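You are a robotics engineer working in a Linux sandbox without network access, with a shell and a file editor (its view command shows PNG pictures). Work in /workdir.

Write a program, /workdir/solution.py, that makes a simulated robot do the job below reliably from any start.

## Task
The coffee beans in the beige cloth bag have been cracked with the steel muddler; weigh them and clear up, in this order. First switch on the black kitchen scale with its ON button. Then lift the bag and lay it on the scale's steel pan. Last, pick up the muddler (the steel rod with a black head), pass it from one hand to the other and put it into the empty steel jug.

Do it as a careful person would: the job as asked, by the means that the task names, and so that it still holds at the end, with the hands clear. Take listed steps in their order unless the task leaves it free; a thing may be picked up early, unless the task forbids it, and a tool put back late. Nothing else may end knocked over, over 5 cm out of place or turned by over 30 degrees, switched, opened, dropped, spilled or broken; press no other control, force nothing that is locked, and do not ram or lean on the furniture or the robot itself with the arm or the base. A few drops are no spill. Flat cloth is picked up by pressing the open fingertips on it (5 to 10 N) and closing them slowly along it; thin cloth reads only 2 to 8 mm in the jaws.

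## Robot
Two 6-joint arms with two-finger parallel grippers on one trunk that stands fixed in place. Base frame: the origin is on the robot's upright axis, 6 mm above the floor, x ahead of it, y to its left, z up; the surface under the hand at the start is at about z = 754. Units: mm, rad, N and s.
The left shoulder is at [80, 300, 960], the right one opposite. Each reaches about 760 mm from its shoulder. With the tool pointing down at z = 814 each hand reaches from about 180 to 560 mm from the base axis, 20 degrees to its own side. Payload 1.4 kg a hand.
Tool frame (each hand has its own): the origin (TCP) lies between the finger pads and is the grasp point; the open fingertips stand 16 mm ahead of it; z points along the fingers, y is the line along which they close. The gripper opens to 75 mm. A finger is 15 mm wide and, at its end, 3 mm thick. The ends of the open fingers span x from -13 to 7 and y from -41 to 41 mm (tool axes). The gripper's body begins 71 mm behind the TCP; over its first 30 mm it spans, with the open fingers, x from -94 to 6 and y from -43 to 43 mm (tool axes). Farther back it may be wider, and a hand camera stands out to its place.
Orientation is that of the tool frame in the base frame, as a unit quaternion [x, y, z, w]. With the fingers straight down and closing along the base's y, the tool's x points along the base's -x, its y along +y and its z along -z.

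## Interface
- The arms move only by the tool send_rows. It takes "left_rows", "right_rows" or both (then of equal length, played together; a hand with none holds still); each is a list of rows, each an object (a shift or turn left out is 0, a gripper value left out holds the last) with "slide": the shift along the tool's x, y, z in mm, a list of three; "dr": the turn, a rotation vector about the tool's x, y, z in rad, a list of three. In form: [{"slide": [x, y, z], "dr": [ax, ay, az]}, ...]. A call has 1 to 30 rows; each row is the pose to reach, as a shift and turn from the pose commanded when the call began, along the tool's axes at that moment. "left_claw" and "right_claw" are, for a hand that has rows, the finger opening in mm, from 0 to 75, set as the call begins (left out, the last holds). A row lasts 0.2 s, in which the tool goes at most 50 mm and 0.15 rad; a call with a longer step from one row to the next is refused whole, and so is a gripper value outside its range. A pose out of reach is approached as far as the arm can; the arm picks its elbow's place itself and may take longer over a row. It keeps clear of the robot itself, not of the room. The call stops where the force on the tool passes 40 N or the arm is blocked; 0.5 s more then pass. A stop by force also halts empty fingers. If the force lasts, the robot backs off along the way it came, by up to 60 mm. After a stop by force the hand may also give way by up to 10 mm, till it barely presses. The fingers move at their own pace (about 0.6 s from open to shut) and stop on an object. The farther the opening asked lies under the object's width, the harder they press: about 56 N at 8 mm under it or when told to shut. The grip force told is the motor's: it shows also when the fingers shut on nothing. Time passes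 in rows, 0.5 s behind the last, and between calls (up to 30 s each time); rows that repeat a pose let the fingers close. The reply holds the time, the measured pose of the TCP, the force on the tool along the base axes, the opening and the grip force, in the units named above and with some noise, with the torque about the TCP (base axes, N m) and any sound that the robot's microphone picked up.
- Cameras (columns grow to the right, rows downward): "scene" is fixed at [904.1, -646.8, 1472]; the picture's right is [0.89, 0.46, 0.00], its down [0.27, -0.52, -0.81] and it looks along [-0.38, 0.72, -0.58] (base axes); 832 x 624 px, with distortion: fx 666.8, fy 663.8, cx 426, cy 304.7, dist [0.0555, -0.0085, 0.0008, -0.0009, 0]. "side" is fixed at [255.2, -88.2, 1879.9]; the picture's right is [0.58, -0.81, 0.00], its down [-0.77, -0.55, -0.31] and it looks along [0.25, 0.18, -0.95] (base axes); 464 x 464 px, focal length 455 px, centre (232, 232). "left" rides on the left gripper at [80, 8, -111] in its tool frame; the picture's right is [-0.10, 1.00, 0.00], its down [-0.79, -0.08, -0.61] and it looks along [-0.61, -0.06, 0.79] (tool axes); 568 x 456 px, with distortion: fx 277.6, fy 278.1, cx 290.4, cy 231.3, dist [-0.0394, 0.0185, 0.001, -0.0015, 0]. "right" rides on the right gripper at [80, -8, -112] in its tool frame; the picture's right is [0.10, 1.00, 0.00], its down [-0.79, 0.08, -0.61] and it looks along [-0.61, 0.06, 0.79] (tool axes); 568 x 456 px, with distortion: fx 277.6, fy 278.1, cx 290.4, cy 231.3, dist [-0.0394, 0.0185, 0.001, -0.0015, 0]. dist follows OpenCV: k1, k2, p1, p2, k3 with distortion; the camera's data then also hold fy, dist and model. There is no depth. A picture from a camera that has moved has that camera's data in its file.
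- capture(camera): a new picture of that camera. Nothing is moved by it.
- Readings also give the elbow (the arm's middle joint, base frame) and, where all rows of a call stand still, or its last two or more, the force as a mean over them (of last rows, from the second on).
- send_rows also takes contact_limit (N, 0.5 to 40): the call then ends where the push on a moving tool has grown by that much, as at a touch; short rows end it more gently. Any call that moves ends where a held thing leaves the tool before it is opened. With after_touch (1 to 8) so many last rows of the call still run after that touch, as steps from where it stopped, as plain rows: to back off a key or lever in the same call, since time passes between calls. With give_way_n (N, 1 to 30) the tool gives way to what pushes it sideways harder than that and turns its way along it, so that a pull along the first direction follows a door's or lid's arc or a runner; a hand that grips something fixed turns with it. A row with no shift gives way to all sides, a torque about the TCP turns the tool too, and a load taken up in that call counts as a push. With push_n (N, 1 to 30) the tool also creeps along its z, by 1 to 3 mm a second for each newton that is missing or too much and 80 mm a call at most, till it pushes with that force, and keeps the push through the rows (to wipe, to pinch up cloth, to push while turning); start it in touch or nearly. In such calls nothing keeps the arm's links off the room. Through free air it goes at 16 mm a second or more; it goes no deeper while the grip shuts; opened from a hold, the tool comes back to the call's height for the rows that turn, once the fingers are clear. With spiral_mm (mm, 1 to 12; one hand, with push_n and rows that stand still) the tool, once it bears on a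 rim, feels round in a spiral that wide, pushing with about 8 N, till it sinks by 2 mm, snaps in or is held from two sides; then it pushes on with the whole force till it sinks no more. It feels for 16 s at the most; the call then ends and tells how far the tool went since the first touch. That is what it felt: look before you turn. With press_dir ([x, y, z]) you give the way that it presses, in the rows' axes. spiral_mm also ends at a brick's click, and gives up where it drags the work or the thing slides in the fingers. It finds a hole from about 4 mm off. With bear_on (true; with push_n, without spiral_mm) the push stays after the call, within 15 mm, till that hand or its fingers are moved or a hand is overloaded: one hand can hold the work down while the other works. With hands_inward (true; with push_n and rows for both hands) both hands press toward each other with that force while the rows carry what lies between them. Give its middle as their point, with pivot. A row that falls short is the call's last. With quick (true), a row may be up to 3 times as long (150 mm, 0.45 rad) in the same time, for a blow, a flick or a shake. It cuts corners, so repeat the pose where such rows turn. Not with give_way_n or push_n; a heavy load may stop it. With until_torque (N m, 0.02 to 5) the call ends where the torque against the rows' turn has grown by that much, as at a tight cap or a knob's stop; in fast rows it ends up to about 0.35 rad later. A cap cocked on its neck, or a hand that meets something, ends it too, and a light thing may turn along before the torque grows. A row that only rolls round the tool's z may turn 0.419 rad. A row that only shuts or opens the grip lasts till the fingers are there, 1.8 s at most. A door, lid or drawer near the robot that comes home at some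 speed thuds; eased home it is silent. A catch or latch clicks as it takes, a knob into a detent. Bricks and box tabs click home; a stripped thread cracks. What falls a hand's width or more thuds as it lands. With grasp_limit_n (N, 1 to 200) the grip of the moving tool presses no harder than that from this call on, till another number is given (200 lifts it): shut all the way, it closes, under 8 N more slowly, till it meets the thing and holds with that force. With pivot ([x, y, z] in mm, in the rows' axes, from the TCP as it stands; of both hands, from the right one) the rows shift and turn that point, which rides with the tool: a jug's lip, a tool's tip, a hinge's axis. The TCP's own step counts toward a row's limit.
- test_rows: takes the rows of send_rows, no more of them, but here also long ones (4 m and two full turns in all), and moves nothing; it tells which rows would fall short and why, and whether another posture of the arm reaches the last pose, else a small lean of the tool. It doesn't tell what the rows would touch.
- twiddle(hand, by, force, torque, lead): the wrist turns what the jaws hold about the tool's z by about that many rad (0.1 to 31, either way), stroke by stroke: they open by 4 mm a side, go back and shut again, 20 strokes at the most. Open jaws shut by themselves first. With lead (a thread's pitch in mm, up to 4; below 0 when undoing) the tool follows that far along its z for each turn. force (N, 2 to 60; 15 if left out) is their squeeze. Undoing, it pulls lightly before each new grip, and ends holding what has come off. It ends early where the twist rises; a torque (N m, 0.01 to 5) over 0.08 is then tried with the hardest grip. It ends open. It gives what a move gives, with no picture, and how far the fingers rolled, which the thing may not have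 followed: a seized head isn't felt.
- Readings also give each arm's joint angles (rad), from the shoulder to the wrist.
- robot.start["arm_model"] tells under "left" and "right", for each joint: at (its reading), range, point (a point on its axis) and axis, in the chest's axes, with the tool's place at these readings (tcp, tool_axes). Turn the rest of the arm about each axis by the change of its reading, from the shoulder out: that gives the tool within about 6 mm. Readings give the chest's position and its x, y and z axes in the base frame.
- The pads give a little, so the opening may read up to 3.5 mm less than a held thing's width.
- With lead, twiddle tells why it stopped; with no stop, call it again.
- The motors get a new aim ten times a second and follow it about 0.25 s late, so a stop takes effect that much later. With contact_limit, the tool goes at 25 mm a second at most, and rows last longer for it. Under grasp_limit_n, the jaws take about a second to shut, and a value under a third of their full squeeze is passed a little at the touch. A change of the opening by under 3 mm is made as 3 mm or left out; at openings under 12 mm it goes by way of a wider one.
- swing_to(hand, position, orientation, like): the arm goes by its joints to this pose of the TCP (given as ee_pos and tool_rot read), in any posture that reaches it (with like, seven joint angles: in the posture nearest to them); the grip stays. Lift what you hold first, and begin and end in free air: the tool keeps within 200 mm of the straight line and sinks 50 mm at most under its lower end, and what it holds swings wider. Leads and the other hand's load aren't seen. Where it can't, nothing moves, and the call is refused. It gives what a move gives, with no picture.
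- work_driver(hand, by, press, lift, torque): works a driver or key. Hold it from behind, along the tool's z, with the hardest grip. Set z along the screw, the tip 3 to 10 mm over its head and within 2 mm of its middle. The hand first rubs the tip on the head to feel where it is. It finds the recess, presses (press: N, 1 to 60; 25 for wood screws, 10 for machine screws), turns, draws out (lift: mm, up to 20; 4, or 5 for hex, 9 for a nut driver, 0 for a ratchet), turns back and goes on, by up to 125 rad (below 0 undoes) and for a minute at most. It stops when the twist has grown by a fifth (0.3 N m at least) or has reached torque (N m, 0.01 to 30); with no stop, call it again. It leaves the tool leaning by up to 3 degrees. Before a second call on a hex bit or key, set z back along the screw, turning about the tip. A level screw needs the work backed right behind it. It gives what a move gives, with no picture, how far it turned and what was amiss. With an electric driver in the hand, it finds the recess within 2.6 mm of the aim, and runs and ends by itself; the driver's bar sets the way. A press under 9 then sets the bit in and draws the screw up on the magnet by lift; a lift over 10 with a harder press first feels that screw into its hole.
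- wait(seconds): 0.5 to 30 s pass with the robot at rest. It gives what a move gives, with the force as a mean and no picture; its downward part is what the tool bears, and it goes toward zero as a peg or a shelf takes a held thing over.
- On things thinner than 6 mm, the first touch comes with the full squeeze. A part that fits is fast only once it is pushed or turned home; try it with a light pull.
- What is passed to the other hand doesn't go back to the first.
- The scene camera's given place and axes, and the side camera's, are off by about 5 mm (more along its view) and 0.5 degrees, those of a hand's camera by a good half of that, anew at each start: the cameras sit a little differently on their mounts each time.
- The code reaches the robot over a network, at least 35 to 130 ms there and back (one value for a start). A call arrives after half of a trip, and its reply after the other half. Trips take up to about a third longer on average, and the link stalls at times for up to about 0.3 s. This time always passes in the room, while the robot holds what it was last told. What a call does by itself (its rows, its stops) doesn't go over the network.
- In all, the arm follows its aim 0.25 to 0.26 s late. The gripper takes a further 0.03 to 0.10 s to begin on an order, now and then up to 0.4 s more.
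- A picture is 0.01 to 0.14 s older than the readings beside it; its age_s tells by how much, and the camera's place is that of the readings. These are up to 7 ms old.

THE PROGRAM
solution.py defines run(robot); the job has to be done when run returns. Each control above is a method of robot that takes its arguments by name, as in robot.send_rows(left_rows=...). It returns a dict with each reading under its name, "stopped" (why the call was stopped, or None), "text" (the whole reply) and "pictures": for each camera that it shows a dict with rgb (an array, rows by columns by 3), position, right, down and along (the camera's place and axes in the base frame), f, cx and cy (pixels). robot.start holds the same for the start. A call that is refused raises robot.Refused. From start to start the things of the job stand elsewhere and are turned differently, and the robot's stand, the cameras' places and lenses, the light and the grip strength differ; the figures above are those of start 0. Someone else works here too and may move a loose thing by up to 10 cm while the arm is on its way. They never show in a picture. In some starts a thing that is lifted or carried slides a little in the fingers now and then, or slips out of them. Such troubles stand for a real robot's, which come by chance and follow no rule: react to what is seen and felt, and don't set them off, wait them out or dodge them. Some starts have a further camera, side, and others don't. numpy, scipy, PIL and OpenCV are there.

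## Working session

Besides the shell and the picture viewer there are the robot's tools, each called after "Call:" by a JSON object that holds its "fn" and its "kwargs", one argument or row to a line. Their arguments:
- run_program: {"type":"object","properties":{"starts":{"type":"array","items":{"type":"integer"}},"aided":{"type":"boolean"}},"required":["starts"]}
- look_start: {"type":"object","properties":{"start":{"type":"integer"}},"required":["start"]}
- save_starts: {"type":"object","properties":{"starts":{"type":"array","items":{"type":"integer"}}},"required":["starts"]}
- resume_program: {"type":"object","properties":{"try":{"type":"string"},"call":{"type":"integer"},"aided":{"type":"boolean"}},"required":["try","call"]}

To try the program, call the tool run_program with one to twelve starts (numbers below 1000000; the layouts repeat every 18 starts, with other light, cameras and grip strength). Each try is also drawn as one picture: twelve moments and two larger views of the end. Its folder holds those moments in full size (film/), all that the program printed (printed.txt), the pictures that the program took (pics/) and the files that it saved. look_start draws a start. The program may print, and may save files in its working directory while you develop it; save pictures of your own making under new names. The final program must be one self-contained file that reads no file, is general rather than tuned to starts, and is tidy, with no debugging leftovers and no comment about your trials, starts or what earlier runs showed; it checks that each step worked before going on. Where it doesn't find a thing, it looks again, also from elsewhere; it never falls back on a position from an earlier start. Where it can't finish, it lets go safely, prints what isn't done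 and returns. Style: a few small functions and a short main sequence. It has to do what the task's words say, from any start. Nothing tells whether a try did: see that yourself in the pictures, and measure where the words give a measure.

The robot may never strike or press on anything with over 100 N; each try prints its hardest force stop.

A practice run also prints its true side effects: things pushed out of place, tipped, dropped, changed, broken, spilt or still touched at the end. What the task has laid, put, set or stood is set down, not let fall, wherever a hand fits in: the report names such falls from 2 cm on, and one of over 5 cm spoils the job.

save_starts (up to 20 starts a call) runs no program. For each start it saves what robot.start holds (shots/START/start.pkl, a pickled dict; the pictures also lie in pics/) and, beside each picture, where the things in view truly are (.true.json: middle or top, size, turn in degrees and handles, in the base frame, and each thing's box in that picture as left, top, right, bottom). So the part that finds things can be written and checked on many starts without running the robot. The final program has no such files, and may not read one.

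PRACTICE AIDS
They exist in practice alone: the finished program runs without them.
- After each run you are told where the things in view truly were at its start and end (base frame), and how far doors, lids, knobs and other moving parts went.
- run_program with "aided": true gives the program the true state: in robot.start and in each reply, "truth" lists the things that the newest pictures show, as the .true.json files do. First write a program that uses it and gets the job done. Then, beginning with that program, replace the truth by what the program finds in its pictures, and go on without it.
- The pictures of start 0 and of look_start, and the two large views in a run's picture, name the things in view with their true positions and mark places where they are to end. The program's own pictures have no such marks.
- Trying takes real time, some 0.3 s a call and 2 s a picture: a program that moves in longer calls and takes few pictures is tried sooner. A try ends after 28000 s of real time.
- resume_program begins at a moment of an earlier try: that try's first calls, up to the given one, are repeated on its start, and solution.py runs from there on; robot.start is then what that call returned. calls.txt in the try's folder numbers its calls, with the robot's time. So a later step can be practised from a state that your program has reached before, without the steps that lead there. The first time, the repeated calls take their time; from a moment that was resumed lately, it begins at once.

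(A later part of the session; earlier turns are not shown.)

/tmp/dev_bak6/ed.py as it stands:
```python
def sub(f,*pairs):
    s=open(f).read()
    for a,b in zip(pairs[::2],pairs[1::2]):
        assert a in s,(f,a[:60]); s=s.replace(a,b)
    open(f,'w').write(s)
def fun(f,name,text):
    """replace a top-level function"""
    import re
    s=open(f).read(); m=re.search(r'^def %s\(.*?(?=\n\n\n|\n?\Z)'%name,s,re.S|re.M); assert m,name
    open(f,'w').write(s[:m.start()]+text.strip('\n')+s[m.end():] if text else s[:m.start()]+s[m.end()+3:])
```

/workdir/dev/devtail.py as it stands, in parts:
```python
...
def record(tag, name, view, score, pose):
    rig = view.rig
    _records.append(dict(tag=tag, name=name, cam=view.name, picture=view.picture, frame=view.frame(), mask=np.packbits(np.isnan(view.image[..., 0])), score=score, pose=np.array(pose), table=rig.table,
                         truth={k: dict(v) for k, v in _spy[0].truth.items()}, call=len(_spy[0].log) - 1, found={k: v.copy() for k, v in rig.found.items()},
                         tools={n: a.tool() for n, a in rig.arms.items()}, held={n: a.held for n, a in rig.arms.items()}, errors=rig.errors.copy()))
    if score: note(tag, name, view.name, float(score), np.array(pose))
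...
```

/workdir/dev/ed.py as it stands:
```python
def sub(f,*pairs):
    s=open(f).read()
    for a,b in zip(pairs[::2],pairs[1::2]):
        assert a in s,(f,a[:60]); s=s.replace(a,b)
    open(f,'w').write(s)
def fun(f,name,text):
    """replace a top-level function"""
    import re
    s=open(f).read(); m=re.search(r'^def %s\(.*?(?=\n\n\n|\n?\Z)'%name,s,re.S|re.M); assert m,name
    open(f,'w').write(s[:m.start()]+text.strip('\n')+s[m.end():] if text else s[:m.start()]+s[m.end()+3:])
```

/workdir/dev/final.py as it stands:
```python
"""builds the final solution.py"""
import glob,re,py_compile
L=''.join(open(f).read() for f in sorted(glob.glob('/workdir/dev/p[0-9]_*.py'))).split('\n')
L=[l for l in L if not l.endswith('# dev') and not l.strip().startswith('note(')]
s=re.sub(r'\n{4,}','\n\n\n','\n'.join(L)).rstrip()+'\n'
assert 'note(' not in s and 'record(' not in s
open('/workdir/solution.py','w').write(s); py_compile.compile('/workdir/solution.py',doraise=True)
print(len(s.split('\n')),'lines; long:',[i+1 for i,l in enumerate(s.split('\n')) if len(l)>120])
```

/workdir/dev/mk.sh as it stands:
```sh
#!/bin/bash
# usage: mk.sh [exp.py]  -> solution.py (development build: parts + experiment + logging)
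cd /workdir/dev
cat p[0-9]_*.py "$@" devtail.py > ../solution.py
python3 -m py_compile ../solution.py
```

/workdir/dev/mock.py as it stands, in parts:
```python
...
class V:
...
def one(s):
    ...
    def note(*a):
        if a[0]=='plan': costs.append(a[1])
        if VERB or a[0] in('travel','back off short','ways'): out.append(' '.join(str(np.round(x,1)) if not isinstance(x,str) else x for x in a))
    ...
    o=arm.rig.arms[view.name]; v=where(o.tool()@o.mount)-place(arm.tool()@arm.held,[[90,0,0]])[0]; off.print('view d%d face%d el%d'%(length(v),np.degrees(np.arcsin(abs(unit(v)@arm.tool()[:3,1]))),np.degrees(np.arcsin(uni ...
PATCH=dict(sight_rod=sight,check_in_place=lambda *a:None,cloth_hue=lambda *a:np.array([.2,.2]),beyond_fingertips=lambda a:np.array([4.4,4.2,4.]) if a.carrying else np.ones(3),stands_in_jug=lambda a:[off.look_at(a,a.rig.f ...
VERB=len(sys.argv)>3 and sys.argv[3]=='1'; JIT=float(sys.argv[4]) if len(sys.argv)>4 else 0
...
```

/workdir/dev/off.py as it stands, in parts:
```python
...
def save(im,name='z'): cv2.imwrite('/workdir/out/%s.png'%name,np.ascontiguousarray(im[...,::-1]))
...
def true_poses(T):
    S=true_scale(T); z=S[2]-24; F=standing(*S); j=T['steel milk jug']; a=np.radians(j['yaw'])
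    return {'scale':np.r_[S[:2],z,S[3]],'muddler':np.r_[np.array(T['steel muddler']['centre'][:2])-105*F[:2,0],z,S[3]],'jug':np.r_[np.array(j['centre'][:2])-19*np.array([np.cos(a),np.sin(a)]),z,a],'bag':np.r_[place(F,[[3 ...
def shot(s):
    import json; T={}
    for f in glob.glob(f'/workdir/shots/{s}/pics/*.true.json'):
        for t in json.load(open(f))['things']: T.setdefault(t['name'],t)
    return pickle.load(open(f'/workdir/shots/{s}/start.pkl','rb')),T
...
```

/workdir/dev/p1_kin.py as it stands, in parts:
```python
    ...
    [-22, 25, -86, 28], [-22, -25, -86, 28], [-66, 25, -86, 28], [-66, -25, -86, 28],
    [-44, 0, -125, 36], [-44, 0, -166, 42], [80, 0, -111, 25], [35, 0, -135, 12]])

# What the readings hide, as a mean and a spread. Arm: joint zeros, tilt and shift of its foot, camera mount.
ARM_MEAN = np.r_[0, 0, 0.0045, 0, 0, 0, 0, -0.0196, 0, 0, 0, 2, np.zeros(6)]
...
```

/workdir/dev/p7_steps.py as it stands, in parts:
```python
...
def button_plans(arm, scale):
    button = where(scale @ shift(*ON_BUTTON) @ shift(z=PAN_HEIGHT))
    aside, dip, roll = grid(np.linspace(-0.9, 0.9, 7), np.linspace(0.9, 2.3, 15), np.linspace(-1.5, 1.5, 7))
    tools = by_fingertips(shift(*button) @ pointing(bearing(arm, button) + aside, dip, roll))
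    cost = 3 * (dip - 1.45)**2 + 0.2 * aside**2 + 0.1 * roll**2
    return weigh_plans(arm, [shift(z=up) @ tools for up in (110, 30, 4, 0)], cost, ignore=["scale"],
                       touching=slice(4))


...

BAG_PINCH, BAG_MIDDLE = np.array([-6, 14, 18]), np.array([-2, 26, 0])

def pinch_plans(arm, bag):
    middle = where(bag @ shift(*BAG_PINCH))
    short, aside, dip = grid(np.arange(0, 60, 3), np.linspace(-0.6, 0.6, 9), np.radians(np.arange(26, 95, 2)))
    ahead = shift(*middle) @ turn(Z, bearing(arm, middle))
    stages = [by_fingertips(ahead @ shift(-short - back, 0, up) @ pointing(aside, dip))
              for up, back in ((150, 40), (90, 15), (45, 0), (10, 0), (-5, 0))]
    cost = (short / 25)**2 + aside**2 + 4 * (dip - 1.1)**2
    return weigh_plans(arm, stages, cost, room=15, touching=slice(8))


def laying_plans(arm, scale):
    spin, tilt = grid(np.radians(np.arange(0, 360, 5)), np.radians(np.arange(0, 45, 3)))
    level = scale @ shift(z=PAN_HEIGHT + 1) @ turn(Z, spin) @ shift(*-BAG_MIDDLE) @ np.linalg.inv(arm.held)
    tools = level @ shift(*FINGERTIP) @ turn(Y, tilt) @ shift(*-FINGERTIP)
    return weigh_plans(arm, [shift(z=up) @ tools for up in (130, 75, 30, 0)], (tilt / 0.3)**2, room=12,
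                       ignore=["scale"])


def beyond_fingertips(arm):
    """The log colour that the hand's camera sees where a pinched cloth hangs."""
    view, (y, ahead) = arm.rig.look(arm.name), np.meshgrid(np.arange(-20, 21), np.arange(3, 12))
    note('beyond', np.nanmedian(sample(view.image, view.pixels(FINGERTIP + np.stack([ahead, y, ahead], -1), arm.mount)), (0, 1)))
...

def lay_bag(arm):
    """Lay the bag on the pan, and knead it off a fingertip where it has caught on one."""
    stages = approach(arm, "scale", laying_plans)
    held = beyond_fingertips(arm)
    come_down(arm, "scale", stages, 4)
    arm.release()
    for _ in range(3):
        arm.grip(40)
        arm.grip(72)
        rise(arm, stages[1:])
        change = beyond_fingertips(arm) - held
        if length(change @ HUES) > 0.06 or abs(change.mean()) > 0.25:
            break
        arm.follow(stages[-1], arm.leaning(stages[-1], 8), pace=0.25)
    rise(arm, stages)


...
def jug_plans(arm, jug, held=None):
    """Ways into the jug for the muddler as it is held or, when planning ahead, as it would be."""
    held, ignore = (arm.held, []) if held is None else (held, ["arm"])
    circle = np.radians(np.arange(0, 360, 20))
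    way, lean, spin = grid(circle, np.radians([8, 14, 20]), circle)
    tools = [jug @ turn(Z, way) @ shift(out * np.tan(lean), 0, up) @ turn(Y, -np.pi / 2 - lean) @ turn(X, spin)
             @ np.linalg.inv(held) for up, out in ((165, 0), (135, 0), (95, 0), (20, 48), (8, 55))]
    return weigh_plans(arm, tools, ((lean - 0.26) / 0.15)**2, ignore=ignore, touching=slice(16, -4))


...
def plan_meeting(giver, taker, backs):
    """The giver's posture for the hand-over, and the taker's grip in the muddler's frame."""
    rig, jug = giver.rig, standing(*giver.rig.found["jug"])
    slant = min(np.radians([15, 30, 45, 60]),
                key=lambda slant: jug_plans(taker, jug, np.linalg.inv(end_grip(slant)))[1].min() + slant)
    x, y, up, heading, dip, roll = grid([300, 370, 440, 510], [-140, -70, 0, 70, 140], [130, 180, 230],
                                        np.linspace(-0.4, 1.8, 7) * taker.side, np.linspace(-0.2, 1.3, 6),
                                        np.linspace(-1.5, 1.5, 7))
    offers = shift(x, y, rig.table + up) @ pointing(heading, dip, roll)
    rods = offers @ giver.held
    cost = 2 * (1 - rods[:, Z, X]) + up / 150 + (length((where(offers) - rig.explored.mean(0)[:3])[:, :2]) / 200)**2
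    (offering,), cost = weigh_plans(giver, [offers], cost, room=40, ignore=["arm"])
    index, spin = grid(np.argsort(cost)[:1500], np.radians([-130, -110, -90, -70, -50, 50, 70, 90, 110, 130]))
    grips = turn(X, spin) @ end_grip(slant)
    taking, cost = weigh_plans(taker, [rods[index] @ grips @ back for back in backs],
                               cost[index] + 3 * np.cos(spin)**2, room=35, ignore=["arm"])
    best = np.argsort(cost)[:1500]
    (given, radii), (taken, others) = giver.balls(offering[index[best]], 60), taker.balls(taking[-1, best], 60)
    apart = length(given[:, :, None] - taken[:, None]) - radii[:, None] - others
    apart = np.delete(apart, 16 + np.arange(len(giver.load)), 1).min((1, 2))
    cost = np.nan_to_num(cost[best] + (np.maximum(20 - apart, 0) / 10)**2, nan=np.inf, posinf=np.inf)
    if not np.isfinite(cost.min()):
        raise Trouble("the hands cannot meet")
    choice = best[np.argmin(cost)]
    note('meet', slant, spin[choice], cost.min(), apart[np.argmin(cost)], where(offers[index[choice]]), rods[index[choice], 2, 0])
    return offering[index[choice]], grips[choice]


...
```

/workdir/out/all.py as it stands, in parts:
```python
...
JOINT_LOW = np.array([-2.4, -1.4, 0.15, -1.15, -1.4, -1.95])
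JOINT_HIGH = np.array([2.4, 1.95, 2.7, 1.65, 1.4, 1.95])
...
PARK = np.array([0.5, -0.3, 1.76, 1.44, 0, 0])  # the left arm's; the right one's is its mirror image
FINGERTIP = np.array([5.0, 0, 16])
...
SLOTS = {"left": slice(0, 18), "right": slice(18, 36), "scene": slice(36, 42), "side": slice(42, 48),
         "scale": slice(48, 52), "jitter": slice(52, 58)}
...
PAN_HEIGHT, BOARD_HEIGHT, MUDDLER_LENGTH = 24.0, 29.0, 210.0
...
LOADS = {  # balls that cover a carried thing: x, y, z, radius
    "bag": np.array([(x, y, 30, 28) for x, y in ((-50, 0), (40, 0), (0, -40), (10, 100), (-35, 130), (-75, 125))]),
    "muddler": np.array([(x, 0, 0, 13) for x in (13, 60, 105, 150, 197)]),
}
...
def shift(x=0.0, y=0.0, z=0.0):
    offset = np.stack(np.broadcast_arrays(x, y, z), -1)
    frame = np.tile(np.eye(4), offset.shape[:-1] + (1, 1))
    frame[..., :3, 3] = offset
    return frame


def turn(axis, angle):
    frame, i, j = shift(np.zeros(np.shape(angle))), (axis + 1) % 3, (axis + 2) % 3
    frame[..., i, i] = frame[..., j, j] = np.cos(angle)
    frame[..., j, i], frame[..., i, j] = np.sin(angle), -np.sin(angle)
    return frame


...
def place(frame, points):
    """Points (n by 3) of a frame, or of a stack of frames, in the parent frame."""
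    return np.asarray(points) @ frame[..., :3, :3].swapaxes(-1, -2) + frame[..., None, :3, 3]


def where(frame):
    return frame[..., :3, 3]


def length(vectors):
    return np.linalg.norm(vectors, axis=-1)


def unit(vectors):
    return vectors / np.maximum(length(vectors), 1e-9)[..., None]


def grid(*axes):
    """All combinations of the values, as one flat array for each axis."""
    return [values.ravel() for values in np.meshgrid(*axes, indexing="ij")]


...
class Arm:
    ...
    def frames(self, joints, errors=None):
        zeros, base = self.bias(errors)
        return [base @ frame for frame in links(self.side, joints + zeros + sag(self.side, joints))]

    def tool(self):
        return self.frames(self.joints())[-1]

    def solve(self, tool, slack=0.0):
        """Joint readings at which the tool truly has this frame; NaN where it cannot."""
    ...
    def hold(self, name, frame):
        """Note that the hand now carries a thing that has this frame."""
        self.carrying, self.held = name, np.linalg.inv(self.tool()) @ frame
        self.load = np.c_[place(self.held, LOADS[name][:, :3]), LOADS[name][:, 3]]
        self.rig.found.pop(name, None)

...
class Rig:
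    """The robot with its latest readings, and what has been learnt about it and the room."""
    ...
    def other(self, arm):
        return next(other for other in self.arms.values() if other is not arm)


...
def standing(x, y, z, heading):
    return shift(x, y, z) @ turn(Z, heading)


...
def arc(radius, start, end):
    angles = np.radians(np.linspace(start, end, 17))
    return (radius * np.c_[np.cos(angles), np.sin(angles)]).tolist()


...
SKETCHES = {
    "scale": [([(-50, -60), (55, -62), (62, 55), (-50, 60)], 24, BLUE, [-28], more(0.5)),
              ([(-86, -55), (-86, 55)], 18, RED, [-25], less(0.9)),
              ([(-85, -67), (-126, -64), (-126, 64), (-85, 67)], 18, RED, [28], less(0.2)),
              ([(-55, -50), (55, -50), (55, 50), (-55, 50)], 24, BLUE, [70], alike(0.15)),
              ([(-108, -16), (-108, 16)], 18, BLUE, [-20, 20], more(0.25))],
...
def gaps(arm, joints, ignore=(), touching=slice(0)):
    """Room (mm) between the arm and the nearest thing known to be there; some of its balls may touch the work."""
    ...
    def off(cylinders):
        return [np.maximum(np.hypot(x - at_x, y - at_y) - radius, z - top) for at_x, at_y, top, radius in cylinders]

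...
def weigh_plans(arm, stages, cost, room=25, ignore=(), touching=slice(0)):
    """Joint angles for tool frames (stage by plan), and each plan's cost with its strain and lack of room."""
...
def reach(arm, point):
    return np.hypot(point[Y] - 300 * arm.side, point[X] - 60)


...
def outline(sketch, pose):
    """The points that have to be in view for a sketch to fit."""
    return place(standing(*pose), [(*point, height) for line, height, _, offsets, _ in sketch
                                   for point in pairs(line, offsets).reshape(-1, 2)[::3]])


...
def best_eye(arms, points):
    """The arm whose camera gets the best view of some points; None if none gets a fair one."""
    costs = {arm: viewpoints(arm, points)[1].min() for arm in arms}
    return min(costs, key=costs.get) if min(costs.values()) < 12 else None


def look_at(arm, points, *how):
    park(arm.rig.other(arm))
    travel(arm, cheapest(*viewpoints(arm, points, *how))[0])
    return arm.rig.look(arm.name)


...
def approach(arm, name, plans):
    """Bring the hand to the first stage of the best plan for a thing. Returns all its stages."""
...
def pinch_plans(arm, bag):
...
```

```bash
cd /workdir/dev; cat > /tmp/e.py <<'E'
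import sys; sys.path.insert(0,'/workdir/dev')
from ed import *
sub('p7_steps.py','np.array([-2, 26, 0])','np.array([-6, 38, 0])')
fun('p7_steps.py','laying_plans','''
def laying_plans(arm, scale):
    """Ways to lay the bag so that little of it hangs over the pan's edge, and least over the display."""
    spin, tilt = grid(np.radians(np.arange(0, 360, 5)), np.radians(np.arange(0, 45, 3)))
    bags = shift(z=PAN_HEIGHT + 1) @ turn(Z, spin) @ shift(*-BAG_MIDDLE)
    tools = scale @ bags @ np.linalg.inv(arm.held) @ shift(*FINGERTIP) @ turn(Y, tilt) @ shift(*-FINGERTIP)
    parts = place(bags, LOADS["bag"][:, :3])[..., :2]
    overhang = length((np.abs(parts) - 50).clip(0)) + (-parts[..., X] - 60).clip(0)
    cost = (tilt / 0.3)**2 + ((overhang / 80)**2).sum(1)
    return weigh_plans(arm, [shift(z=up) @ tools for up in (130, 75, 30, 0)], cost, room=12, ignore=["scale"])
''')
sub('mock.py',"stands_in_jug=lambda a:[off.look_at(a,a.rig.found['jug'][:3]+[(x,y,200) for x,y in arc(75,0,360)]) for y in(-60,60)])","stands_in_jug=lambda *a:True,laying_plans=lp)",
"PATCH=dict(","""_lp=off.laying_plans
def lp(arm,scale):
    j,c=_lp(arm,scale); i=c.argmin(); off.print('spin',(i//15*5+180)%360-180,'tilt',i%15*3); return j,c
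PATCH=dict(""")
E
python3 /tmp/e.py; python3 final.py; export OMP_NUM_THREADS=1; time python3 mock.py 0 18
```

```text
1254 lines; long: []
 0 10s rows 943 costs [1.1 0.1 1.1 3.2 2.5 0.6 1.5 1.1 0.7 1.1 0.1 0.  0.2 0.5 0.2] !! spin -65 tilt 0; ways 0.1 2.0 2.2; !! view d290 face26 el28; !! view d294 face68 el6; !! Done.
 1 11s rows 978 costs [1.7 0.1 1.7 3.  1.6 0.6 1.7 1.1 0.6 1.1 0.  0.  0.2 0.2 0.2] !! spin -65 tilt 0; ways 0.0 2.0 2.1; !! view d290 face26 el23; !! view d288 face79 el11; !! Done.
 2 10s rows 965 costs [3.  0.5 3.  1.8 0.2 3.2 2.9 0.9 1.  0.9 1.6 0.4 0.  0.4 0. ] !! spin 35 tilt 9; ways 1.6 inf 2.1; !! view d263 face49 el34; !! view d279 face63 el29; !! Done.
 3 11s rows 1014 costs [1.1 0.1 1.1 2.5 0.7 1.2 1.6 1.  0.7 1.  0.  0.  0.2 0.2 0.2] !! spin 5 tilt 6; ways 0.0 2.0 2.1; !! view d290 face26 el30; !! view d298 face73 el11; !! Done.
 4 10s rows 1001 costs [1.1 0.1 1.1 3.3 2.9 0.9 1.5 1.  0.7 1.  0.  0.  0.3 0.3 0.3] !! spin -35 tilt 0; ways 0.0 2.0 2.1; !! view d290 face26 el30; !! view d277 face72 el18; !! Done.
 5 10s rows 1045 costs [1.1 0.1 1.1 3.1 2.  1.5 1.5 1.  0.7 1.  0.  0.  0.2 0.3 0.2] !! spin -55 tilt 6; ways 0.0 2.0 2.1; !! view d290 face26 el30; !! view d298 face74 el17; !! Done.
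 6 10s rows 905 costs [1.6 0.1 1.6 2.4 0.6 1.5 1.9 2.4 0.8 2.4 0.8 0.9 0.1 0.2 0.1] !! spin -60 tilt 6; ways 0.8 inf 2.6; !! view d278 face38 el41; !! view d299 face75 el11; !! Done.
 7 10s rows 956 costs [1.1 0.1 1.1 3.4 3.2 0.8 1.4 1.  0.6 1.  0.  0.  0.2 0.3 0.2] !! spin -5 tilt 0; ways 0.0 2.0 2.1; !! view d289 face26 el30; !! view d283 face67 el18; !! Done.
 8 10s rows 949 costs [1.9 1.8 1.9 1.7 0.2 0.9 1.9 1.1 0.7 3.3 7.9 2.4 0.5 0.  0.4 4.7 0.4] !! spin -65 tilt 6; ways 3.1 2.5 inf; ways 0.5 2.2 3.8; !! view d290 face26 el38; !! view d510 face28 el11; !! Done.
 9 10s rows 864 costs [1.3 0.1 1.3 2.5 0.6 3.1 1.7 1.  1.2 1.  1.2 0.4 0.  0.4 0. ] !! spin 75 tilt 3; ways 1.2 inf 2.1; !! view d264 face49 el34; !! view d283 face68 el18; !! Done.
10 11s rows 952 costs [1.3 0.  1.3 3.  1.5 1.2 1.6 1.1 0.7 1.1 0.  0.  0.3 0.4 0.3] !! spin 15 tilt 3; ways 0.0 2.0 2.1; !! view d290 face26 el30; !! view d286 face68 el17; !! Done.
11 10s rows 1007 costs [1.3 0.1 1.3 2.7 1.  1.3 1.8 0.9 0.8 0.9 1.5 0.5 0.1 0.3 0.1] !! spin -60 tilt 6; ways 1.5 3.5 2.1; !! view d278 face38 el44; !! view d290 face69 el17; !! Done.
12 11s rows 905 costs [1.4 0.  1.4 3.1 1.7 0.7 1.6 1.  0.7 1.  0.  0.  0.2 0.7 0.2] !! spin -65 tilt 0; ways 0.0 2.0 2.1; !! view d290 face26 el30; !! view d301 face73 el6; !! Done.
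13 10s rows 956 costs [1.1 0.1 1.1 3.1 1.7 0.6 1.7 1.1 0.7 1.1 0.1 0.1 0.  2.  0. ] !! spin -65 tilt 0; ways 0.1 2.1 2.3; !! view d278 face38 el44; !! view d431 face67 el-2; !! Done.
14 10s rows 938 costs [1.1 0.  1.1 3.1 1.5 0.7 1.3 1.1 0.7 1.1 0.1 0.  0.3 0.4 0.3] !! spin -55 tilt 0; ways 0.1 2.0 2.2; !! view d290 face26 el28; !! view d287 face80 el6; !! Done.
15 10s rows 920 costs [1.2 0.  1.2 3.4 2.7 1.2 1.7 0.9 1.  0.9 0.1 0.  0.2 0.4 0.2] !! spin -50 tilt 3; ways 0.1 3.1 2.0; !! view d278 face38 el18; !! view d283 face69 el11; !! Done.
16 10s rows 947 costs [1.3 0.1 1.3 2.5 0.8 1.2 2.4 0.9 2.5 0.9 0.6 0.1 0.  0.3 0. ] !! spin -55 tilt 6; ways 0.6 4.8 2.0; !! view d246 face62 el21; !! view d279 face71 el11; !! Done.
17 10s rows 972 costs [1.1 0.1 1.1 3.2 2.6 0.7 1.7 1.4 0.7 1.4 0.1 0.  0.  0.8 0. ] !! spin -75 tilt 0; ways 0.1 2.1 2.4; !! view d278 face38 el31; !! view d336 face66 el21; !! Done.
real	1m36.492s
user	3m4.976s
sys	0m4.954s
```

```bash
cd /workdir/dev; cat > /tmp/e.py <<'E'
import sys; sys.path.insert(0,'/workdir/dev')
from ed import *
sub('p7_steps.py','(-parts[..., X] - 60).clip(0)','(-parts[..., X] - 55).clip(0) * 2',
'''def lay_bag(arm):
    """Lay the bag on the pan, and knead it off a fingertip where it has caught on one."""
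    stages = approach(arm, "scale", laying_plans)
''','''def watch_scale(arm):
    """Have this hand's camera look at the scale from the side, so that the hanging bag does not hide it."""
    scale = arm.rig.found["scale"]
    side = unit([150, 500 * arm.side, scale[Z]] - scale[:3])
    look_at(arm, outline(SKETCHES["scale"], scale), 380, unit(side + [0, 0, 1]))


def lay_bag(arm):
    """Lay the bag on the pan, and knead it off a fingertip where it has caught on one."""
    approach(arm, "scale", laying_plans)
    watch_scale(arm.rig.other(arm))
    stages = approach(arm, "scale", laying_plans)
''')
sub('mock.py',"laying_plans=lp","laying_plans=lp,watch_scale=ws","PATCH=dict(","""_ws=off.watch_scale
def ws(arm):
    _ws(arm); v=where(arm.tool()@arm.mount)-arm.rig.found['scale'][:3]; off.print('ws d%d el%d gap%d'%(length(v),np.degrees(np.arcsin(unit(v)[2])),off.gaps(arm,arm.command)))
PATCH=dict(""")
E
python3 /tmp/e.py; python3 final.py; export OMP_NUM_THREADS=1; time python3 mock.py 0 18 | cut -c1-230
```

```text
1263 lines; long: []
 0 11s rows 981 costs [1.1 0.1 1.1 3.2 2.5 0.7 0.  0.7 1.4 1.1 0.7 1.1 0.1 0.  0.2 0.5 0.2] !! spin -55 tilt 0; !! ws d423 el42 gap73; !! spin -55 tilt 0; ways 0.1 2.0 2.2; !! view d290 face26 el28; !! view d294 face68 el6; !! Don
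 1 11s rows 1007 costs [1.7 0.1 1.7 3.  1.6 0.7 0.4 0.7 1.8 1.1 0.6 1.1 0.  0.  0.2 0.2 0.2] !! spin -55 tilt 0; !! ws d426 el37 gap46; !! spin -55 tilt 0; ways 0.0 2.0 2.1; !! view d290 face26 el23; !! view d288 face79 el11; !! D
 2 11s rows 1022 costs [3.  0.5 3.  1.8 0.2 6.  0.7 6.  2.9 0.9 1.  0.9 1.6 0.4 0.  0.4 0. ] !! spin 35 tilt 9; !! ws d413 el33 gap55; !! spin 35 tilt 9; ways 1.6 inf 2.1; !! view d263 face49 el34; !! view d279 face63 el29; !! Don
 3 11s rows 1031 costs [1.1 0.1 1.1 2.5 0.7 1.6 0.1 1.6 1.6 1.  0.7 1.  0.  0.  0.2 0.2 0.2] !! spin 0 tilt 6; !! ws d414 el42 gap51; !! spin 0 tilt 6; ways 0.0 2.0 2.1; !! view d290 face26 el30; !! view d298 face73 el11; !! Done.
 4 11s rows 1041 costs [1.1 0.1 1.1 3.3 2.9 1.  0.1 1.  1.5 1.  0.7 1.  0.  0.  0.3 0.3 0.3] !! spin -35 tilt 0; !! ws d420 el42 gap52; !! spin -35 tilt 0; ways 0.0 2.0 2.1; !! view d290 face26 el30; !! view d277 face72 el18; !! D
 5 11s rows 1083 costs [1.1 0.1 1.1 3.1 2.  1.6 0.1 1.6 1.5 1.  0.7 1.  0.  0.  0.2 0.3 0.2] !! spin -55 tilt 6; !! ws d420 el42 gap36; !! spin -55 tilt 6; ways 0.0 2.0 2.1; !! view d290 face26 el30; !! view d298 face74 el17; !! D
 6 11s rows 962 costs [1.6 0.1 1.6 2.4 0.6 1.6 0.4 1.6 1.9 2.4 0.8 2.4 0.8 0.9 0.1 0.2 0.1] !! spin -60 tilt 6; !! ws d419 el32 gap32; !! spin -60 tilt 6; ways 0.8 inf 2.6; !! view d278 face38 el41; !! view d299 face75 el11; !! Do
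 7 11s rows 992 costs [1.1 0.1 1.1 3.4 3.2 0.8 0.1 0.8 1.6 1.  0.6 1.  0.  0.  0.2 0.3 0.2] !! spin -10 tilt 0; !! ws d413 el42 gap55; !! spin -10 tilt 0; ways 0.0 2.0 2.1; !! view d289 face26 el30; !! view d283 face67 el18; !! Do
 8 11s rows 1006 costs [1.9 1.8 1.9 1.7 0.2 1.1 0.5 1.1 1.9 1.1 0.7 3.3 7.9 2.4 0.5 0.  0.4 4.7 0.4] !! spin -65 tilt 6; !! ws d429 el31 gap65; !! spin -65 tilt 6; ways 3.1 2.5 inf; ways 0.5 2.2 3.8; !! view d290 face26 el38; !! v
 9 11s rows 921 costs [1.3 0.1 1.3 2.5 0.6 6.5 0.1 6.5 1.7 1.  1.2 1.  1.2 0.4 0.  0.4 0. ] !! spin 75 tilt 3; !! ws d423 el45 gap73; !! spin 75 tilt 3; ways 1.2 inf 2.1; !! view d264 face49 el34; !! view d283 face68 el18; !! Done
10 11s rows 964 costs [1.3 0.  1.3 3.  1.5 1.7 0.  1.7 1.6 1.1 0.7 1.1 0.  0.  0.3 0.4 0.3] !! spin -10 tilt 9; !! ws d417 el43 gap40; !! spin -10 tilt 9; ways 0.0 2.0 2.1; !! view d290 face26 el30; !! view d286 face68 el17; !! Do
11 11s rows 1063 costs [1.3 0.1 1.3 2.7 1.  1.4 0.4 1.4 1.8 0.9 0.8 0.9 1.5 0.5 0.1 0.3 0.1] !! spin -60 tilt 6; !! ws d412 el33 gap33; !! spin -60 tilt 6; ways 1.5 3.5 2.1; !! view d278 face38 el44; !! view d290 face69 el17; !! D
12 11s rows 947 costs [1.4 0.  1.4 3.1 1.7 0.8 0.  0.8 1.4 1.  0.7 1.  0.  0.  0.2 0.7 0.2] !! spin -55 tilt 0; !! ws d417 el43 gap68; !! spin -55 tilt 0; ways 0.0 2.0 2.1; !! view d290 face26 el30; !! view d301 face73 el6; !! Don
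13 11s rows 1000 costs [1.1 0.1 1.1 3.1 1.7 0.7 0.  0.7 1.4 1.1 0.7 1.1 0.1 0.1 0.  2.  0. ] !! spin -55 tilt 0; !! ws d423 el42 gap73; !! spin -55 tilt 0; ways 0.1 2.1 2.3; !! view d278 face38 el44; !! view d431 face67 el-2; !! D
14 11s rows 980 costs [1.1 0.  1.1 3.1 1.5 0.7 0.  0.7 1.3 1.1 0.7 1.1 0.1 0.  0.3 0.4 0.3] !! spin -55 tilt 0; !! ws d423 el42 gap73; !! spin -55 tilt 0; ways 0.1 2.0 2.2; !! view d290 face26 el28; !! view d287 face80 el6; !! Don
15 11s rows 960 costs [1.2 0.  1.2 3.4 2.7 1.2 0.2 1.2 1.7 0.9 1.  0.9 0.1 0.  0.2 0.4 0.2] !! spin -50 tilt 3; !! ws d426 el32 gap38; !! spin -50 tilt 3; ways 0.1 3.1 2.0; !! view d278 face38 el18; !! view d283 face69 el11; !! Do
16 11s rows 1005 costs [1.3 0.1 1.3 2.5 0.8 1.2 0.4 1.2 2.4 0.9 2.5 0.9 0.6 0.1 0.  0.3 0. ] !! spin -55 tilt 6; !! ws d414 el33 gap36; !! spin -55 tilt 6; ways 0.6 4.8 2.0; !! view d246 face62 el21; !! view d279 face71 el11; !! D
17 11s rows 1012 costs [1.1 0.1 1.1 3.2 2.6 0.8 0.1 0.8 1.6 1.4 0.7 1.4 0.1 0.  0.  0.8 0. ] !! spin -10 tilt 0; !! ws d418 el41 gap48; !! spin -10 tilt 0; ways 0.1 2.1 2.4; !! view d278 face38 el31; !! view d336 face66 el21; !! D
real	1m43.684s
user	3m18.466s
sys	0m5.294s
```

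```bash
cd /workdir/dev; sed -i "s/off.print('spin',(i\/\/15\*5+180)%360-180,'tilt',i%15\*3); return/off.print('spin',(i\/\/15*5+180)%360-180,'tilt',i%15*3); VERB and off.print(np.round(where(scale)),round(np.degrees(np.arctan2(scale[1,0],scale[0,0]))),{(k*5+180)%360-180:float(round(x,1)) for k,x in enumerate(c.reshape(-1,15).min(1)) if x<99}); return/" mock.py; export OMP_NUM_THREADS=1; python3 mock.py 2 3 1 | grep '{' | head -1;  python3 mock.py 9 10 1 | grep '{' | head -1; python3 - <<'E'
from PIL import Image
a=[Image.open(f'/workdir/shots/{s}/pics/000_scene.png').convert('RGB') for s in (2,9)]
z=Image.new('RGB',(1664,624)); z.paste(a[0],(0,0)); z.paste(a[1],(832,0)); z.save('/workdir/out/z.png')
E
```

```text
!! [ 263. -291.  753.] -48 {35: 6.0, 40: 6.7, 45: 8.6}
!! [ 309. -286.  757.] -48 {60: 8.1, 65: 7.1, 70: 6.9, 75: 6.5, 80: 6.6, 85: 6.9, 90: 7.2, 95: 7.2}
```

View /workdir/out/z.png

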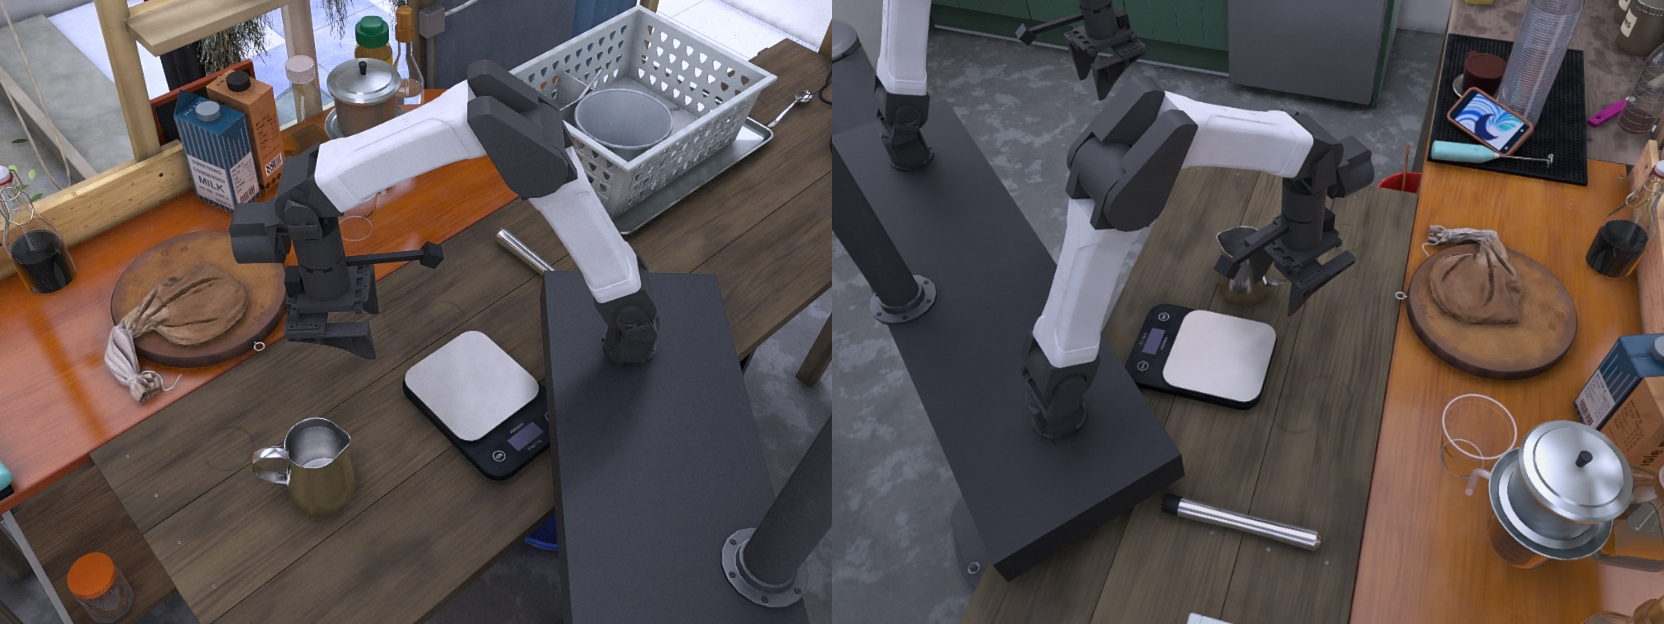

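```bash
cd /workdir/dev; cat off.py | head -60; cat > k1.py <<'E'
from off import *
import off
class R: pass
for s in map(int,sys.argv[1:]):
    d,T=shot(s); P=true_poses(T); r=R(); r.start=d; rig=Rig(r); rig.errors[SLOTS['scale']]=P['scale']+[0,0,24,0]; rig.found=dict(P)
    arm=min(rig.arms.values(), key=lambda arm: reach(arm, rig.found["bag"])); o=rig.other(arm); o.command=PARK*[o.side,1,1,1,1,1]
    j,c=pinch_plans(arm,standing(*P['bag'])); q=j[-1,c.argmin()]; arm.tool=lambda:arm.frames(q)[-1]; arm.hold('bag',standing(*P['bag'])); d[arm.name+'_finger_gap']=1
    scale=standing(*P['scale'])
    spin, tilt = grid(np.radians(np.arange(-90, 181, 15)), np.radians(np.arange(0, 45, 6)))
    bags = shift(z=PAN_HEIGHT + 1) @ turn(Z, spin) @ shift(*-BAG_MIDDLE)
    tools = scale @ bags @ np.linalg.inv(arm.held) @ shift(*FINGERTIP) @ turn(Y, tilt) @ shift(*-FINGERTIP)
    J=arm.solve(np.array([shift(z=up) @ tools for up in (130, 75, 30, 0)]),slack=3)
    def why(k):
        j=J[:,k]
        if np.isnan(j).any(): return 'far'
        b=((j<JOINT_LOW)|(j>JOINT_HIGH)).any(0)
        if b.any(): return 'q'+''.join(map(str,np.where(b)[0]))
        g=gaps(arm,j,['scale']).min()
        if g>0: return '%d'%g
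        if gaps(arm,j,['scale','jug']).min()>0: return 'jug'
        if gaps(arm,j,['scale'],slice(16,-4)).min()>0: return 'tab'
        L=arm.load; arm.load=L[:0]; g=gaps(arm,j,['scale']).min(); arm.load=L
        return 'Lbar' if g>0 else 'hand'
    print(s,arm.name,'dip',np.degrees(np.arcsin(-arm.tool()[2,2])))
    for i in range(19): print('%4d'%np.degrees(spin[i*8]),*['%5s'%why(i*8+k) for k in range(8)])
E
python3 k1.py 2 9
```

```text
"""offline helpers: load the program parts, replay logs"""
import pickle,glob,time,sys,os
src=''.join(open(f).read() for f in sorted(glob.glob('/workdir/dev/p[0-9]_*.py')))
def note(*a): 
    if VERBOSE: print(*[np.round(x,2) if not isinstance(x,str) else x for x in a])
VERBOSE=True
exec(compile(src,'/workdir/out/all.py','exec')); open('/workdir/out/all.py','w').write(src)
np.set_printoptions(precision=2,suppress=True,linewidth=170)
class Fake:
    def __init__(s,start): s.start=start
def things(d): return {t['name']:t for t in d['truth']}
def true_scale(T):
    d=np.array(T['cloth bag']['centre'])-T['steel muddler']['centre']
    return np.r_[T['scale pan']['top'],np.arctan2(d[1],d[0])-np.arctan2(254+240,394-125)]
def save(im,name='z'): cv2.imwrite('/workdir/out/%s.png'%name,np.ascontiguousarray(im[...,::-1]))
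def tile(ims,W):
    ims=list(ims)
    while len(ims)%W: ims.append(ims[0]*0)
    return np.vstack([np.hstack(ims[i:i+W]) for i in range(0,len(ims),W)])
class PV(View):
    """view with a fixed frame"""
    def __init__(s,picture,frame): s.picture=picture; s.f=frame; s.image=np.log(picture['rgb'].astype(np.float32)+12); s.arm=None
    def frame(s,errors=None): return s.f
def plan(v,F,hx,hy,res,image=None):
    """ortho picture on the xy plane of frame F: up=+x, left=+y"""
    a,b=np.meshgrid(np.arange(hx,-hx-1e-6,-res),np.arange(hy,-hy-1e-6,-res),indexing='ij')
    uv=v.pixels(place(F,np.stack([a,b,0*a],-1))).astype(np.float32)
    return cv2.remap(v.picture['rgb'] if image is None else image,uv,None,cv2.INTER_CUBIC)
def rule(im,res,step,col=(0,255,0)):
    h,w=im.shape[:2]; o=im.copy()
    for k in range(-20,21):
        cv2.line(o,(0,int(h//2+k*step/res)),(w,int(h//2+k*step/res)),col if k else (255,0,0),1); cv2.line(o,(int(w//2+k*step/res),0),(int(w//2+k*step/res),h),col if k else (255,0,0),1)
    return cv2.addWeighted(im,.6,o,.4,0)
def true_poses(T):
    S=true_scale(T); z=S[2]-24; F=standing(*S); j=T['steel milk jug']; a=np.radians(j['yaw'])
    return {'scale':np.r_[S[:2],z,S[3]],'muddler':np.r_[np.array(T['steel muddler']['centre'][:2])-105*F[:2,0],z,S[3]],'jug':np.r_[np.array(j['centre'][:2])-19*np.array([np.cos(a),np.sin(a)]),z,a],'bag':np.r_[place(F,[[364,222,0]])[0][:2],z+31,S[3]]}
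def shot(s):
    import json; T={}
    for f in glob.glob(f'/workdir/shots/{s}/pics/*.true.json'):
        for t in json.load(open(f))['things']: T.setdefault(t['name'],t)
    return pickle.load(open(f'/workdir/shots/{s}/start.pkl','rb')),T
def perr(p,t): return np.hypot(*(p-t)[:2]),np.degrees((p[3]-t[3]+np.pi)%(2*np.pi)-np.pi)
def record(*a): pass
def records(pattern):
    for f in sorted(glob.glob('/workdir/runs/%s/log.pkl'%pattern)):
        c=f.replace('log.pkl','rec.pkl')
        if not os.path.exists(c): pickle.dump(pickle.load(open(f,'rb'))[1],open(c,'wb'))
        for r in pickle.load(open(c,'rb')): r['run']=f.split('/')[-2]; yield r
def rview(r):
    v=PV(r['picture'],r['frame']); m=np.unpackbits(r['mask'])[:v.image[...,0].size].reshape(v.image.shape[:2]); v.image[m>0]=np.nan; v.name=r['cam']; return v
def label(im,t,y=12): cv2.putText(im,t,(2,y),0,.42,(0,0,0),3); cv2.putText(im,t,(2,y),0,.42,(255,255,0),1); return im
2 right dip 52.012292955534654
 -90   q35   q35    q5    q5   tab   tab   tab   tab
 -75   q35  Lbar  Lbar  Lbar  Lbar  Lbar  Lbar  Lbar
 -59  hand  hand  Lbar  Lbar  Lbar  Lbar  Lbar  Lbar
 -45  hand  hand  hand  hand  Lbar  Lbar  Lbar  Lbar
 -29  hand  hand  hand  hand  Lbar  Lbar   tab   tab
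 -14    q2    q2  hand  hand   tab   tab   tab   tab
   0    q2    q2  hand  hand  hand   tab   tab   tab
  14    q2    q2  hand  hand  hand   tab   tab   tab
  29    q2  hand  hand  hand   tab   tab   tab   tab
  45  hand  hand  hand  hand   tab   tab   tab   tab
  59  hand  hand  hand  hand  Lbar  Lbar  Lbar  Lbar
  75  Lbar  Lbar  Lbar  Lbar  Lbar  Lbar  Lbar  Lbar
  90  Lbar  Lbar  Lbar  Lbar  Lbar  Lbar  Lbar  Lbar
 105   q35    q5  Lbar  Lbar  Lbar  Lbar  Lbar  Lbar
 119   q35   q35    q5    q5  Lbar  Lbar  Lbar  Lbar
 135   q35   q35   q35    q5    q5    q5    q5  Lbar
 150   q35   q35   q35   q35    q5    q5    q5    q5
 165   q35   q35   q35   q35    q5    q5    q5    q5
 180   q35   q35   q35   q35   q35    q5    q5    q5
9 right dip 42.01173814167928
 -90   q35   q35   q35   q35    q5   tab   tab   tab
 -75   q35    q5     4     4   tab   tab   tab   tab
 -59   jug   jug   jug   jug   tab   tab   tab   tab
 -45   jug   jug   jug   jug   tab   tab   tab   tab
 -29  hand  hand  hand  hand  hand   tab   tab   tab
 -14    q2    q2  hand  hand  hand   tab   tab   tab
   0    q2    q2  hand  hand  hand   tab   tab   tab
  14    q2    q2  hand  hand  hand   tab   tab   tab
  29    q2  hand  hand  hand  hand   tab   tab   tab
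  45  hand  hand     2     4   tab   tab   tab   tab
  59    25    19    12     4   tab   tab   tab   tab
  75     9    10    11     4   tab   tab   tab   tab
  90    q5     1     1     2   tab   tab   tab   tab
 105   q35   q35    q5  Lbar  Lbar  Lbar  Lbar  Lbar
 119   q35   q35   q35   q35    q5    q5   tab   tab
 135   q35   q35   q35   q35   q35    q5    q5    q5
 150   q35   q35   q35   q35   q35   q35    q5    q5
 165   q35   q35   q35   q35   q35   q35    q5    q5
 180   q35   q35   q35   q35   q35   q35    q5    q5
```

```bash
cd /workdir/dev; cat > /tmp/e.py <<'E'
import sys; sys.path.insert(0,'/workdir/dev')
from ed import *
sub('p7_steps.py','''    cost = (tilt / 0.3)**2 + ((overhang / 80)**2).sum(1)
    return weigh_plans(arm, [shift(z=up) @ tools for up in (130, 75, 30, 0)], cost, room=12, ignore=["scale"])
''','''    stages, cost = [shift(z=up) @ tools for up in (130, 75, 35, 0)], (tilt / 0.3)**2 + ((overhang / 80)**2).sum(1)
    cost = weigh_plans(arm, stages[:-1], cost, room=12, ignore=["scale"])[1]
    return weigh_plans(arm, stages, cost, room=12, ignore=["scale"], touching=LOAD)
''','touching=slice(16, -4)','touching=LOAD','touching=slice(4)','touching=TIPS','touching=slice(8)','touching=FINGERS',
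'np.delete(apart, 16 + np.arange(len(giver.load)), 1)','np.delete(apart, LOAD, 1)',
'''cost, ignore=["scale"],
                       touching=TIPS)''','cost, ignore=["scale"], touching=TIPS)')
sub('p1_kin.py','''[35, 0, -135, 12]])
''','''[35, 0, -135, 12]])
TIPS, FINGERS, LOAD = slice(4), slice(8), slice(16, -4)  # among all the balls of an arm
''')
E
python3 /tmp/e.py; python3 final.py; export OMP_NUM_THREADS=1; time python3 mock.py 0 18 | cut -c1-230; cat > x11.py <<'E'


_watch_scale, _done = watch_scale, set()
_approach = approach
def approach(arm, name, plans):
    rig = arm.rig; key = (name, bool(arm.carrying))
    if key not in _done and key == ('scale', True):
        _done.add(key); rng = np.random.default_rng(int(abs(rig.errors[3]) * 1e6) + len(_done)); old = rig.found[name].copy()
        for _ in range(30):
            a, d = rng.uniform(0, 6.28), rng.uniform(35, 100)
            rig.found[name] = old + [d * np.cos(a), d * np.sin(a), 0, 0]
            if plans(arm, standing(*rig.found[name]))[1].min() < 3: break
        else: rig.found[name] = old
        note('OFFSET', name, old - rig.found[name])
    return _approach(arm, name, plans)
def put_away(rig):
    points = place(standing(*rig.found["scale"]), np.stack(grid(range(-116, -100), range(-20, 21), [18]), -1))
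    record('display', 'scale', look_at(best_eye(rig.arms.values(), points - [20, 0, 0]), points - [20, 0, 0]), 0, [0])
E
./mk.sh x11.py
```

```text
1264 lines; long: []
 0 11s rows 981 costs [1.1 0.1 1.1 3.2 2.5 0.7 0.  0.7 1.4 1.1 0.7 1.1 0.1 0.  0.2 0.5 0.2] !! spin -55 tilt 0; !! ws d423 el42 gap73; !! spin -55 tilt 0; ways 0.1 2.0 2.2; !! view d290 face26 el28; !! view d294 face68 el6; !! Don
 1 11s rows 1007 costs [1.7 0.1 1.7 3.  1.6 0.7 0.4 0.7 1.8 1.1 0.6 1.1 0.  0.  0.2 0.2 0.2] !! spin -55 tilt 0; !! ws d426 el37 gap46; !! spin -55 tilt 0; ways 0.0 2.0 2.1; !! view d290 face26 el23; !! view d288 face79 el11; !! D
 2 10s rows 1020 costs [3.  0.5 3.  1.8 0.2 5.9 0.7 5.9 2.9 0.9 1.  0.9 1.6 0.4 0.  0.4 0. ] !! spin 35 tilt 12; !! ws d413 el33 gap55; !! spin 35 tilt 12; ways 1.6 inf 2.1; !! view d263 face49 el34; !! view d279 face63 el29; !! D
 3 11s rows 1055 costs [1.1 0.1 1.1 2.5 0.7 1.7 0.1 1.7 1.6 1.  0.7 1.  0.  0.  0.2 0.2 0.2] !! spin 0 tilt 9; !! ws d422 el42 gap35; !! spin 0 tilt 9; ways 0.0 2.0 2.1; !! view d290 face26 el30; !! view d298 face73 el11; !! Done.
 4 11s rows 1041 costs [1.1 0.1 1.1 3.3 2.9 1.  0.1 1.  1.5 1.  0.7 1.  0.  0.  0.3 0.3 0.3] !! spin -35 tilt 0; !! ws d420 el42 gap52; !! spin -35 tilt 0; ways 0.0 2.0 2.1; !! view d290 face26 el30; !! view d277 face72 el18; !! D
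 5 11s rows 1074 costs [1.1 0.1 1.1 3.1 2.  1.6 0.1 1.6 1.4 1.  0.7 1.  0.  0.  0.2 0.3 0.2] !! spin -60 tilt 15; !! ws d420 el42 gap36; !! spin -60 tilt 15; ways 0.0 2.0 2.1; !! view d290 face26 el30; !! view d298 face74 el17; !!
 6 11s rows 936 costs [1.6 0.1 1.6 2.4 0.6 1.6 0.2 1.6 2.4 2.4 0.8 2.4 0.8 0.9 0.1 0.2 0.1] !! spin -10 tilt 12; !! ws d427 el32 gap77; !! spin -10 tilt 12; ways 0.8 inf 2.6; !! view d278 face38 el41; !! view d299 face75 el11; !! 
 7 11s rows 992 costs [1.1 0.1 1.1 3.4 3.2 0.8 0.1 0.8 1.6 1.  0.6 1.  0.  0.  0.2 0.3 0.2] !! spin -10 tilt 0; !! ws d413 el42 gap55; !! spin -10 tilt 0; ways 0.0 2.0 2.1; !! view d289 face26 el30; !! view d283 face67 el18; !! Do
 8 11s rows 1005 costs [1.9 1.8 1.9 1.7 0.2 1.2 0.5 1.2 1.9 1.1 0.7 3.3 7.9 2.4 0.5 0.  0.4 4.7 0.4] !! spin -65 tilt 6; !! ws d429 el31 gap65; !! spin -65 tilt 6; ways 3.1 2.5 inf; ways 0.5 2.2 3.8; !! view d290 face26 el38; !! v
 9 11s rows 923 costs [1.3 0.1 1.3 2.5 0.6 3.9 0.6 3.9 1.8 1.  1.2 1.  1.2 0.4 0.  0.4 0. ] !! spin -80 tilt 18; !! ws d501 el35 gap59; !! spin -80 tilt 18; ways 1.2 inf 2.1; !! view d264 face49 el34; !! view d283 face68 el18; !! 
10 11s rows 963 costs [1.3 0.  1.3 3.  1.5 1.4 0.  1.4 1.6 1.1 0.7 1.1 0.  0.  0.3 0.4 0.3] !! spin -10 tilt 12; !! ws d417 el43 gap41; !! spin -10 tilt 12; ways 0.0 2.0 2.1; !! view d290 face26 el30; !! view d286 face68 el17; !! 
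11 11s rows 1059 costs [1.3 0.1 1.3 2.7 1.  1.9 0.4 1.9 1.8 0.9 0.8 0.9 1.5 0.5 0.1 0.3 0.1] !! spin -60 tilt 9; !! ws d412 el33 gap36; !! spin -60 tilt 9; ways 1.5 3.5 2.1; !! view d278 face38 el44; !! view d290 face69 el17; !! D
12 11s rows 947 costs [1.4 0.  1.4 3.1 1.7 0.8 0.  0.8 1.4 1.  0.7 1.  0.  0.  0.2 0.7 0.2] !! spin -55 tilt 0; !! ws d417 el43 gap68; !! spin -55 tilt 0; ways 0.0 2.0 2.1; !! view d290 face26 el30; !! view d301 face73 el6; !! Don
13 11s rows 999 costs [1.1 0.1 1.1 3.1 1.7 0.8 0.  0.8 1.4 1.1 0.7 1.1 0.1 0.1 0.  2.  0. ] !! spin -55 tilt 0; !! ws d423 el42 gap73; !! spin -55 tilt 0; ways 0.1 2.1 2.3; !! view d278 face38 el44; !! view d431 face67 el-2; !! Do
14 11s rows 980 costs [1.1 0.  1.1 3.1 1.5 0.8 0.  0.8 1.3 1.1 0.7 1.1 0.1 0.  0.3 0.4 0.3] !! spin -55 tilt 0; !! ws d423 el42 gap73; !! spin -55 tilt 0; ways 0.1 2.0 2.2; !! view d290 face26 el28; !! view d287 face80 el6; !! Don
15 10s rows 958 costs [1.2 0.  1.2 3.4 2.7 1.6 0.2 1.6 1.7 0.9 1.  0.9 0.1 0.  0.2 0.4 0.2] !! spin -50 tilt 6; !! ws d426 el32 gap38; !! spin -50 tilt 6; ways 0.1 3.1 2.0; !! view d278 face38 el18; !! view d283 face69 el11; !! Do
16 10s rows 1004 costs [1.3 0.1 1.3 2.5 0.8 1.6 0.4 1.6 2.4 0.9 2.5 0.9 0.6 0.1 0.  0.3 0. ] !! spin -55 tilt 6; !! ws d414 el33 gap36; !! spin -55 tilt 6; ways 0.6 4.8 2.0; !! view d246 face62 el21; !! view d279 face71 el11; !! D
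17 10s rows 1012 costs [1.1 0.1 1.1 3.2 2.6 0.8 0.1 0.8 1.6 1.4 0.7 1.4 0.1 0.  0.  0.8 0. ] !! spin -10 tilt 0; !! ws d418 el41 gap48; !! spin -10 tilt 0; ways 0.1 2.1 2.4; !! view d278 face38 el31; !! view d336 face66 el21; !! D
real	1m43.826s
user	3m17.019s
sys	0m5.370s
```

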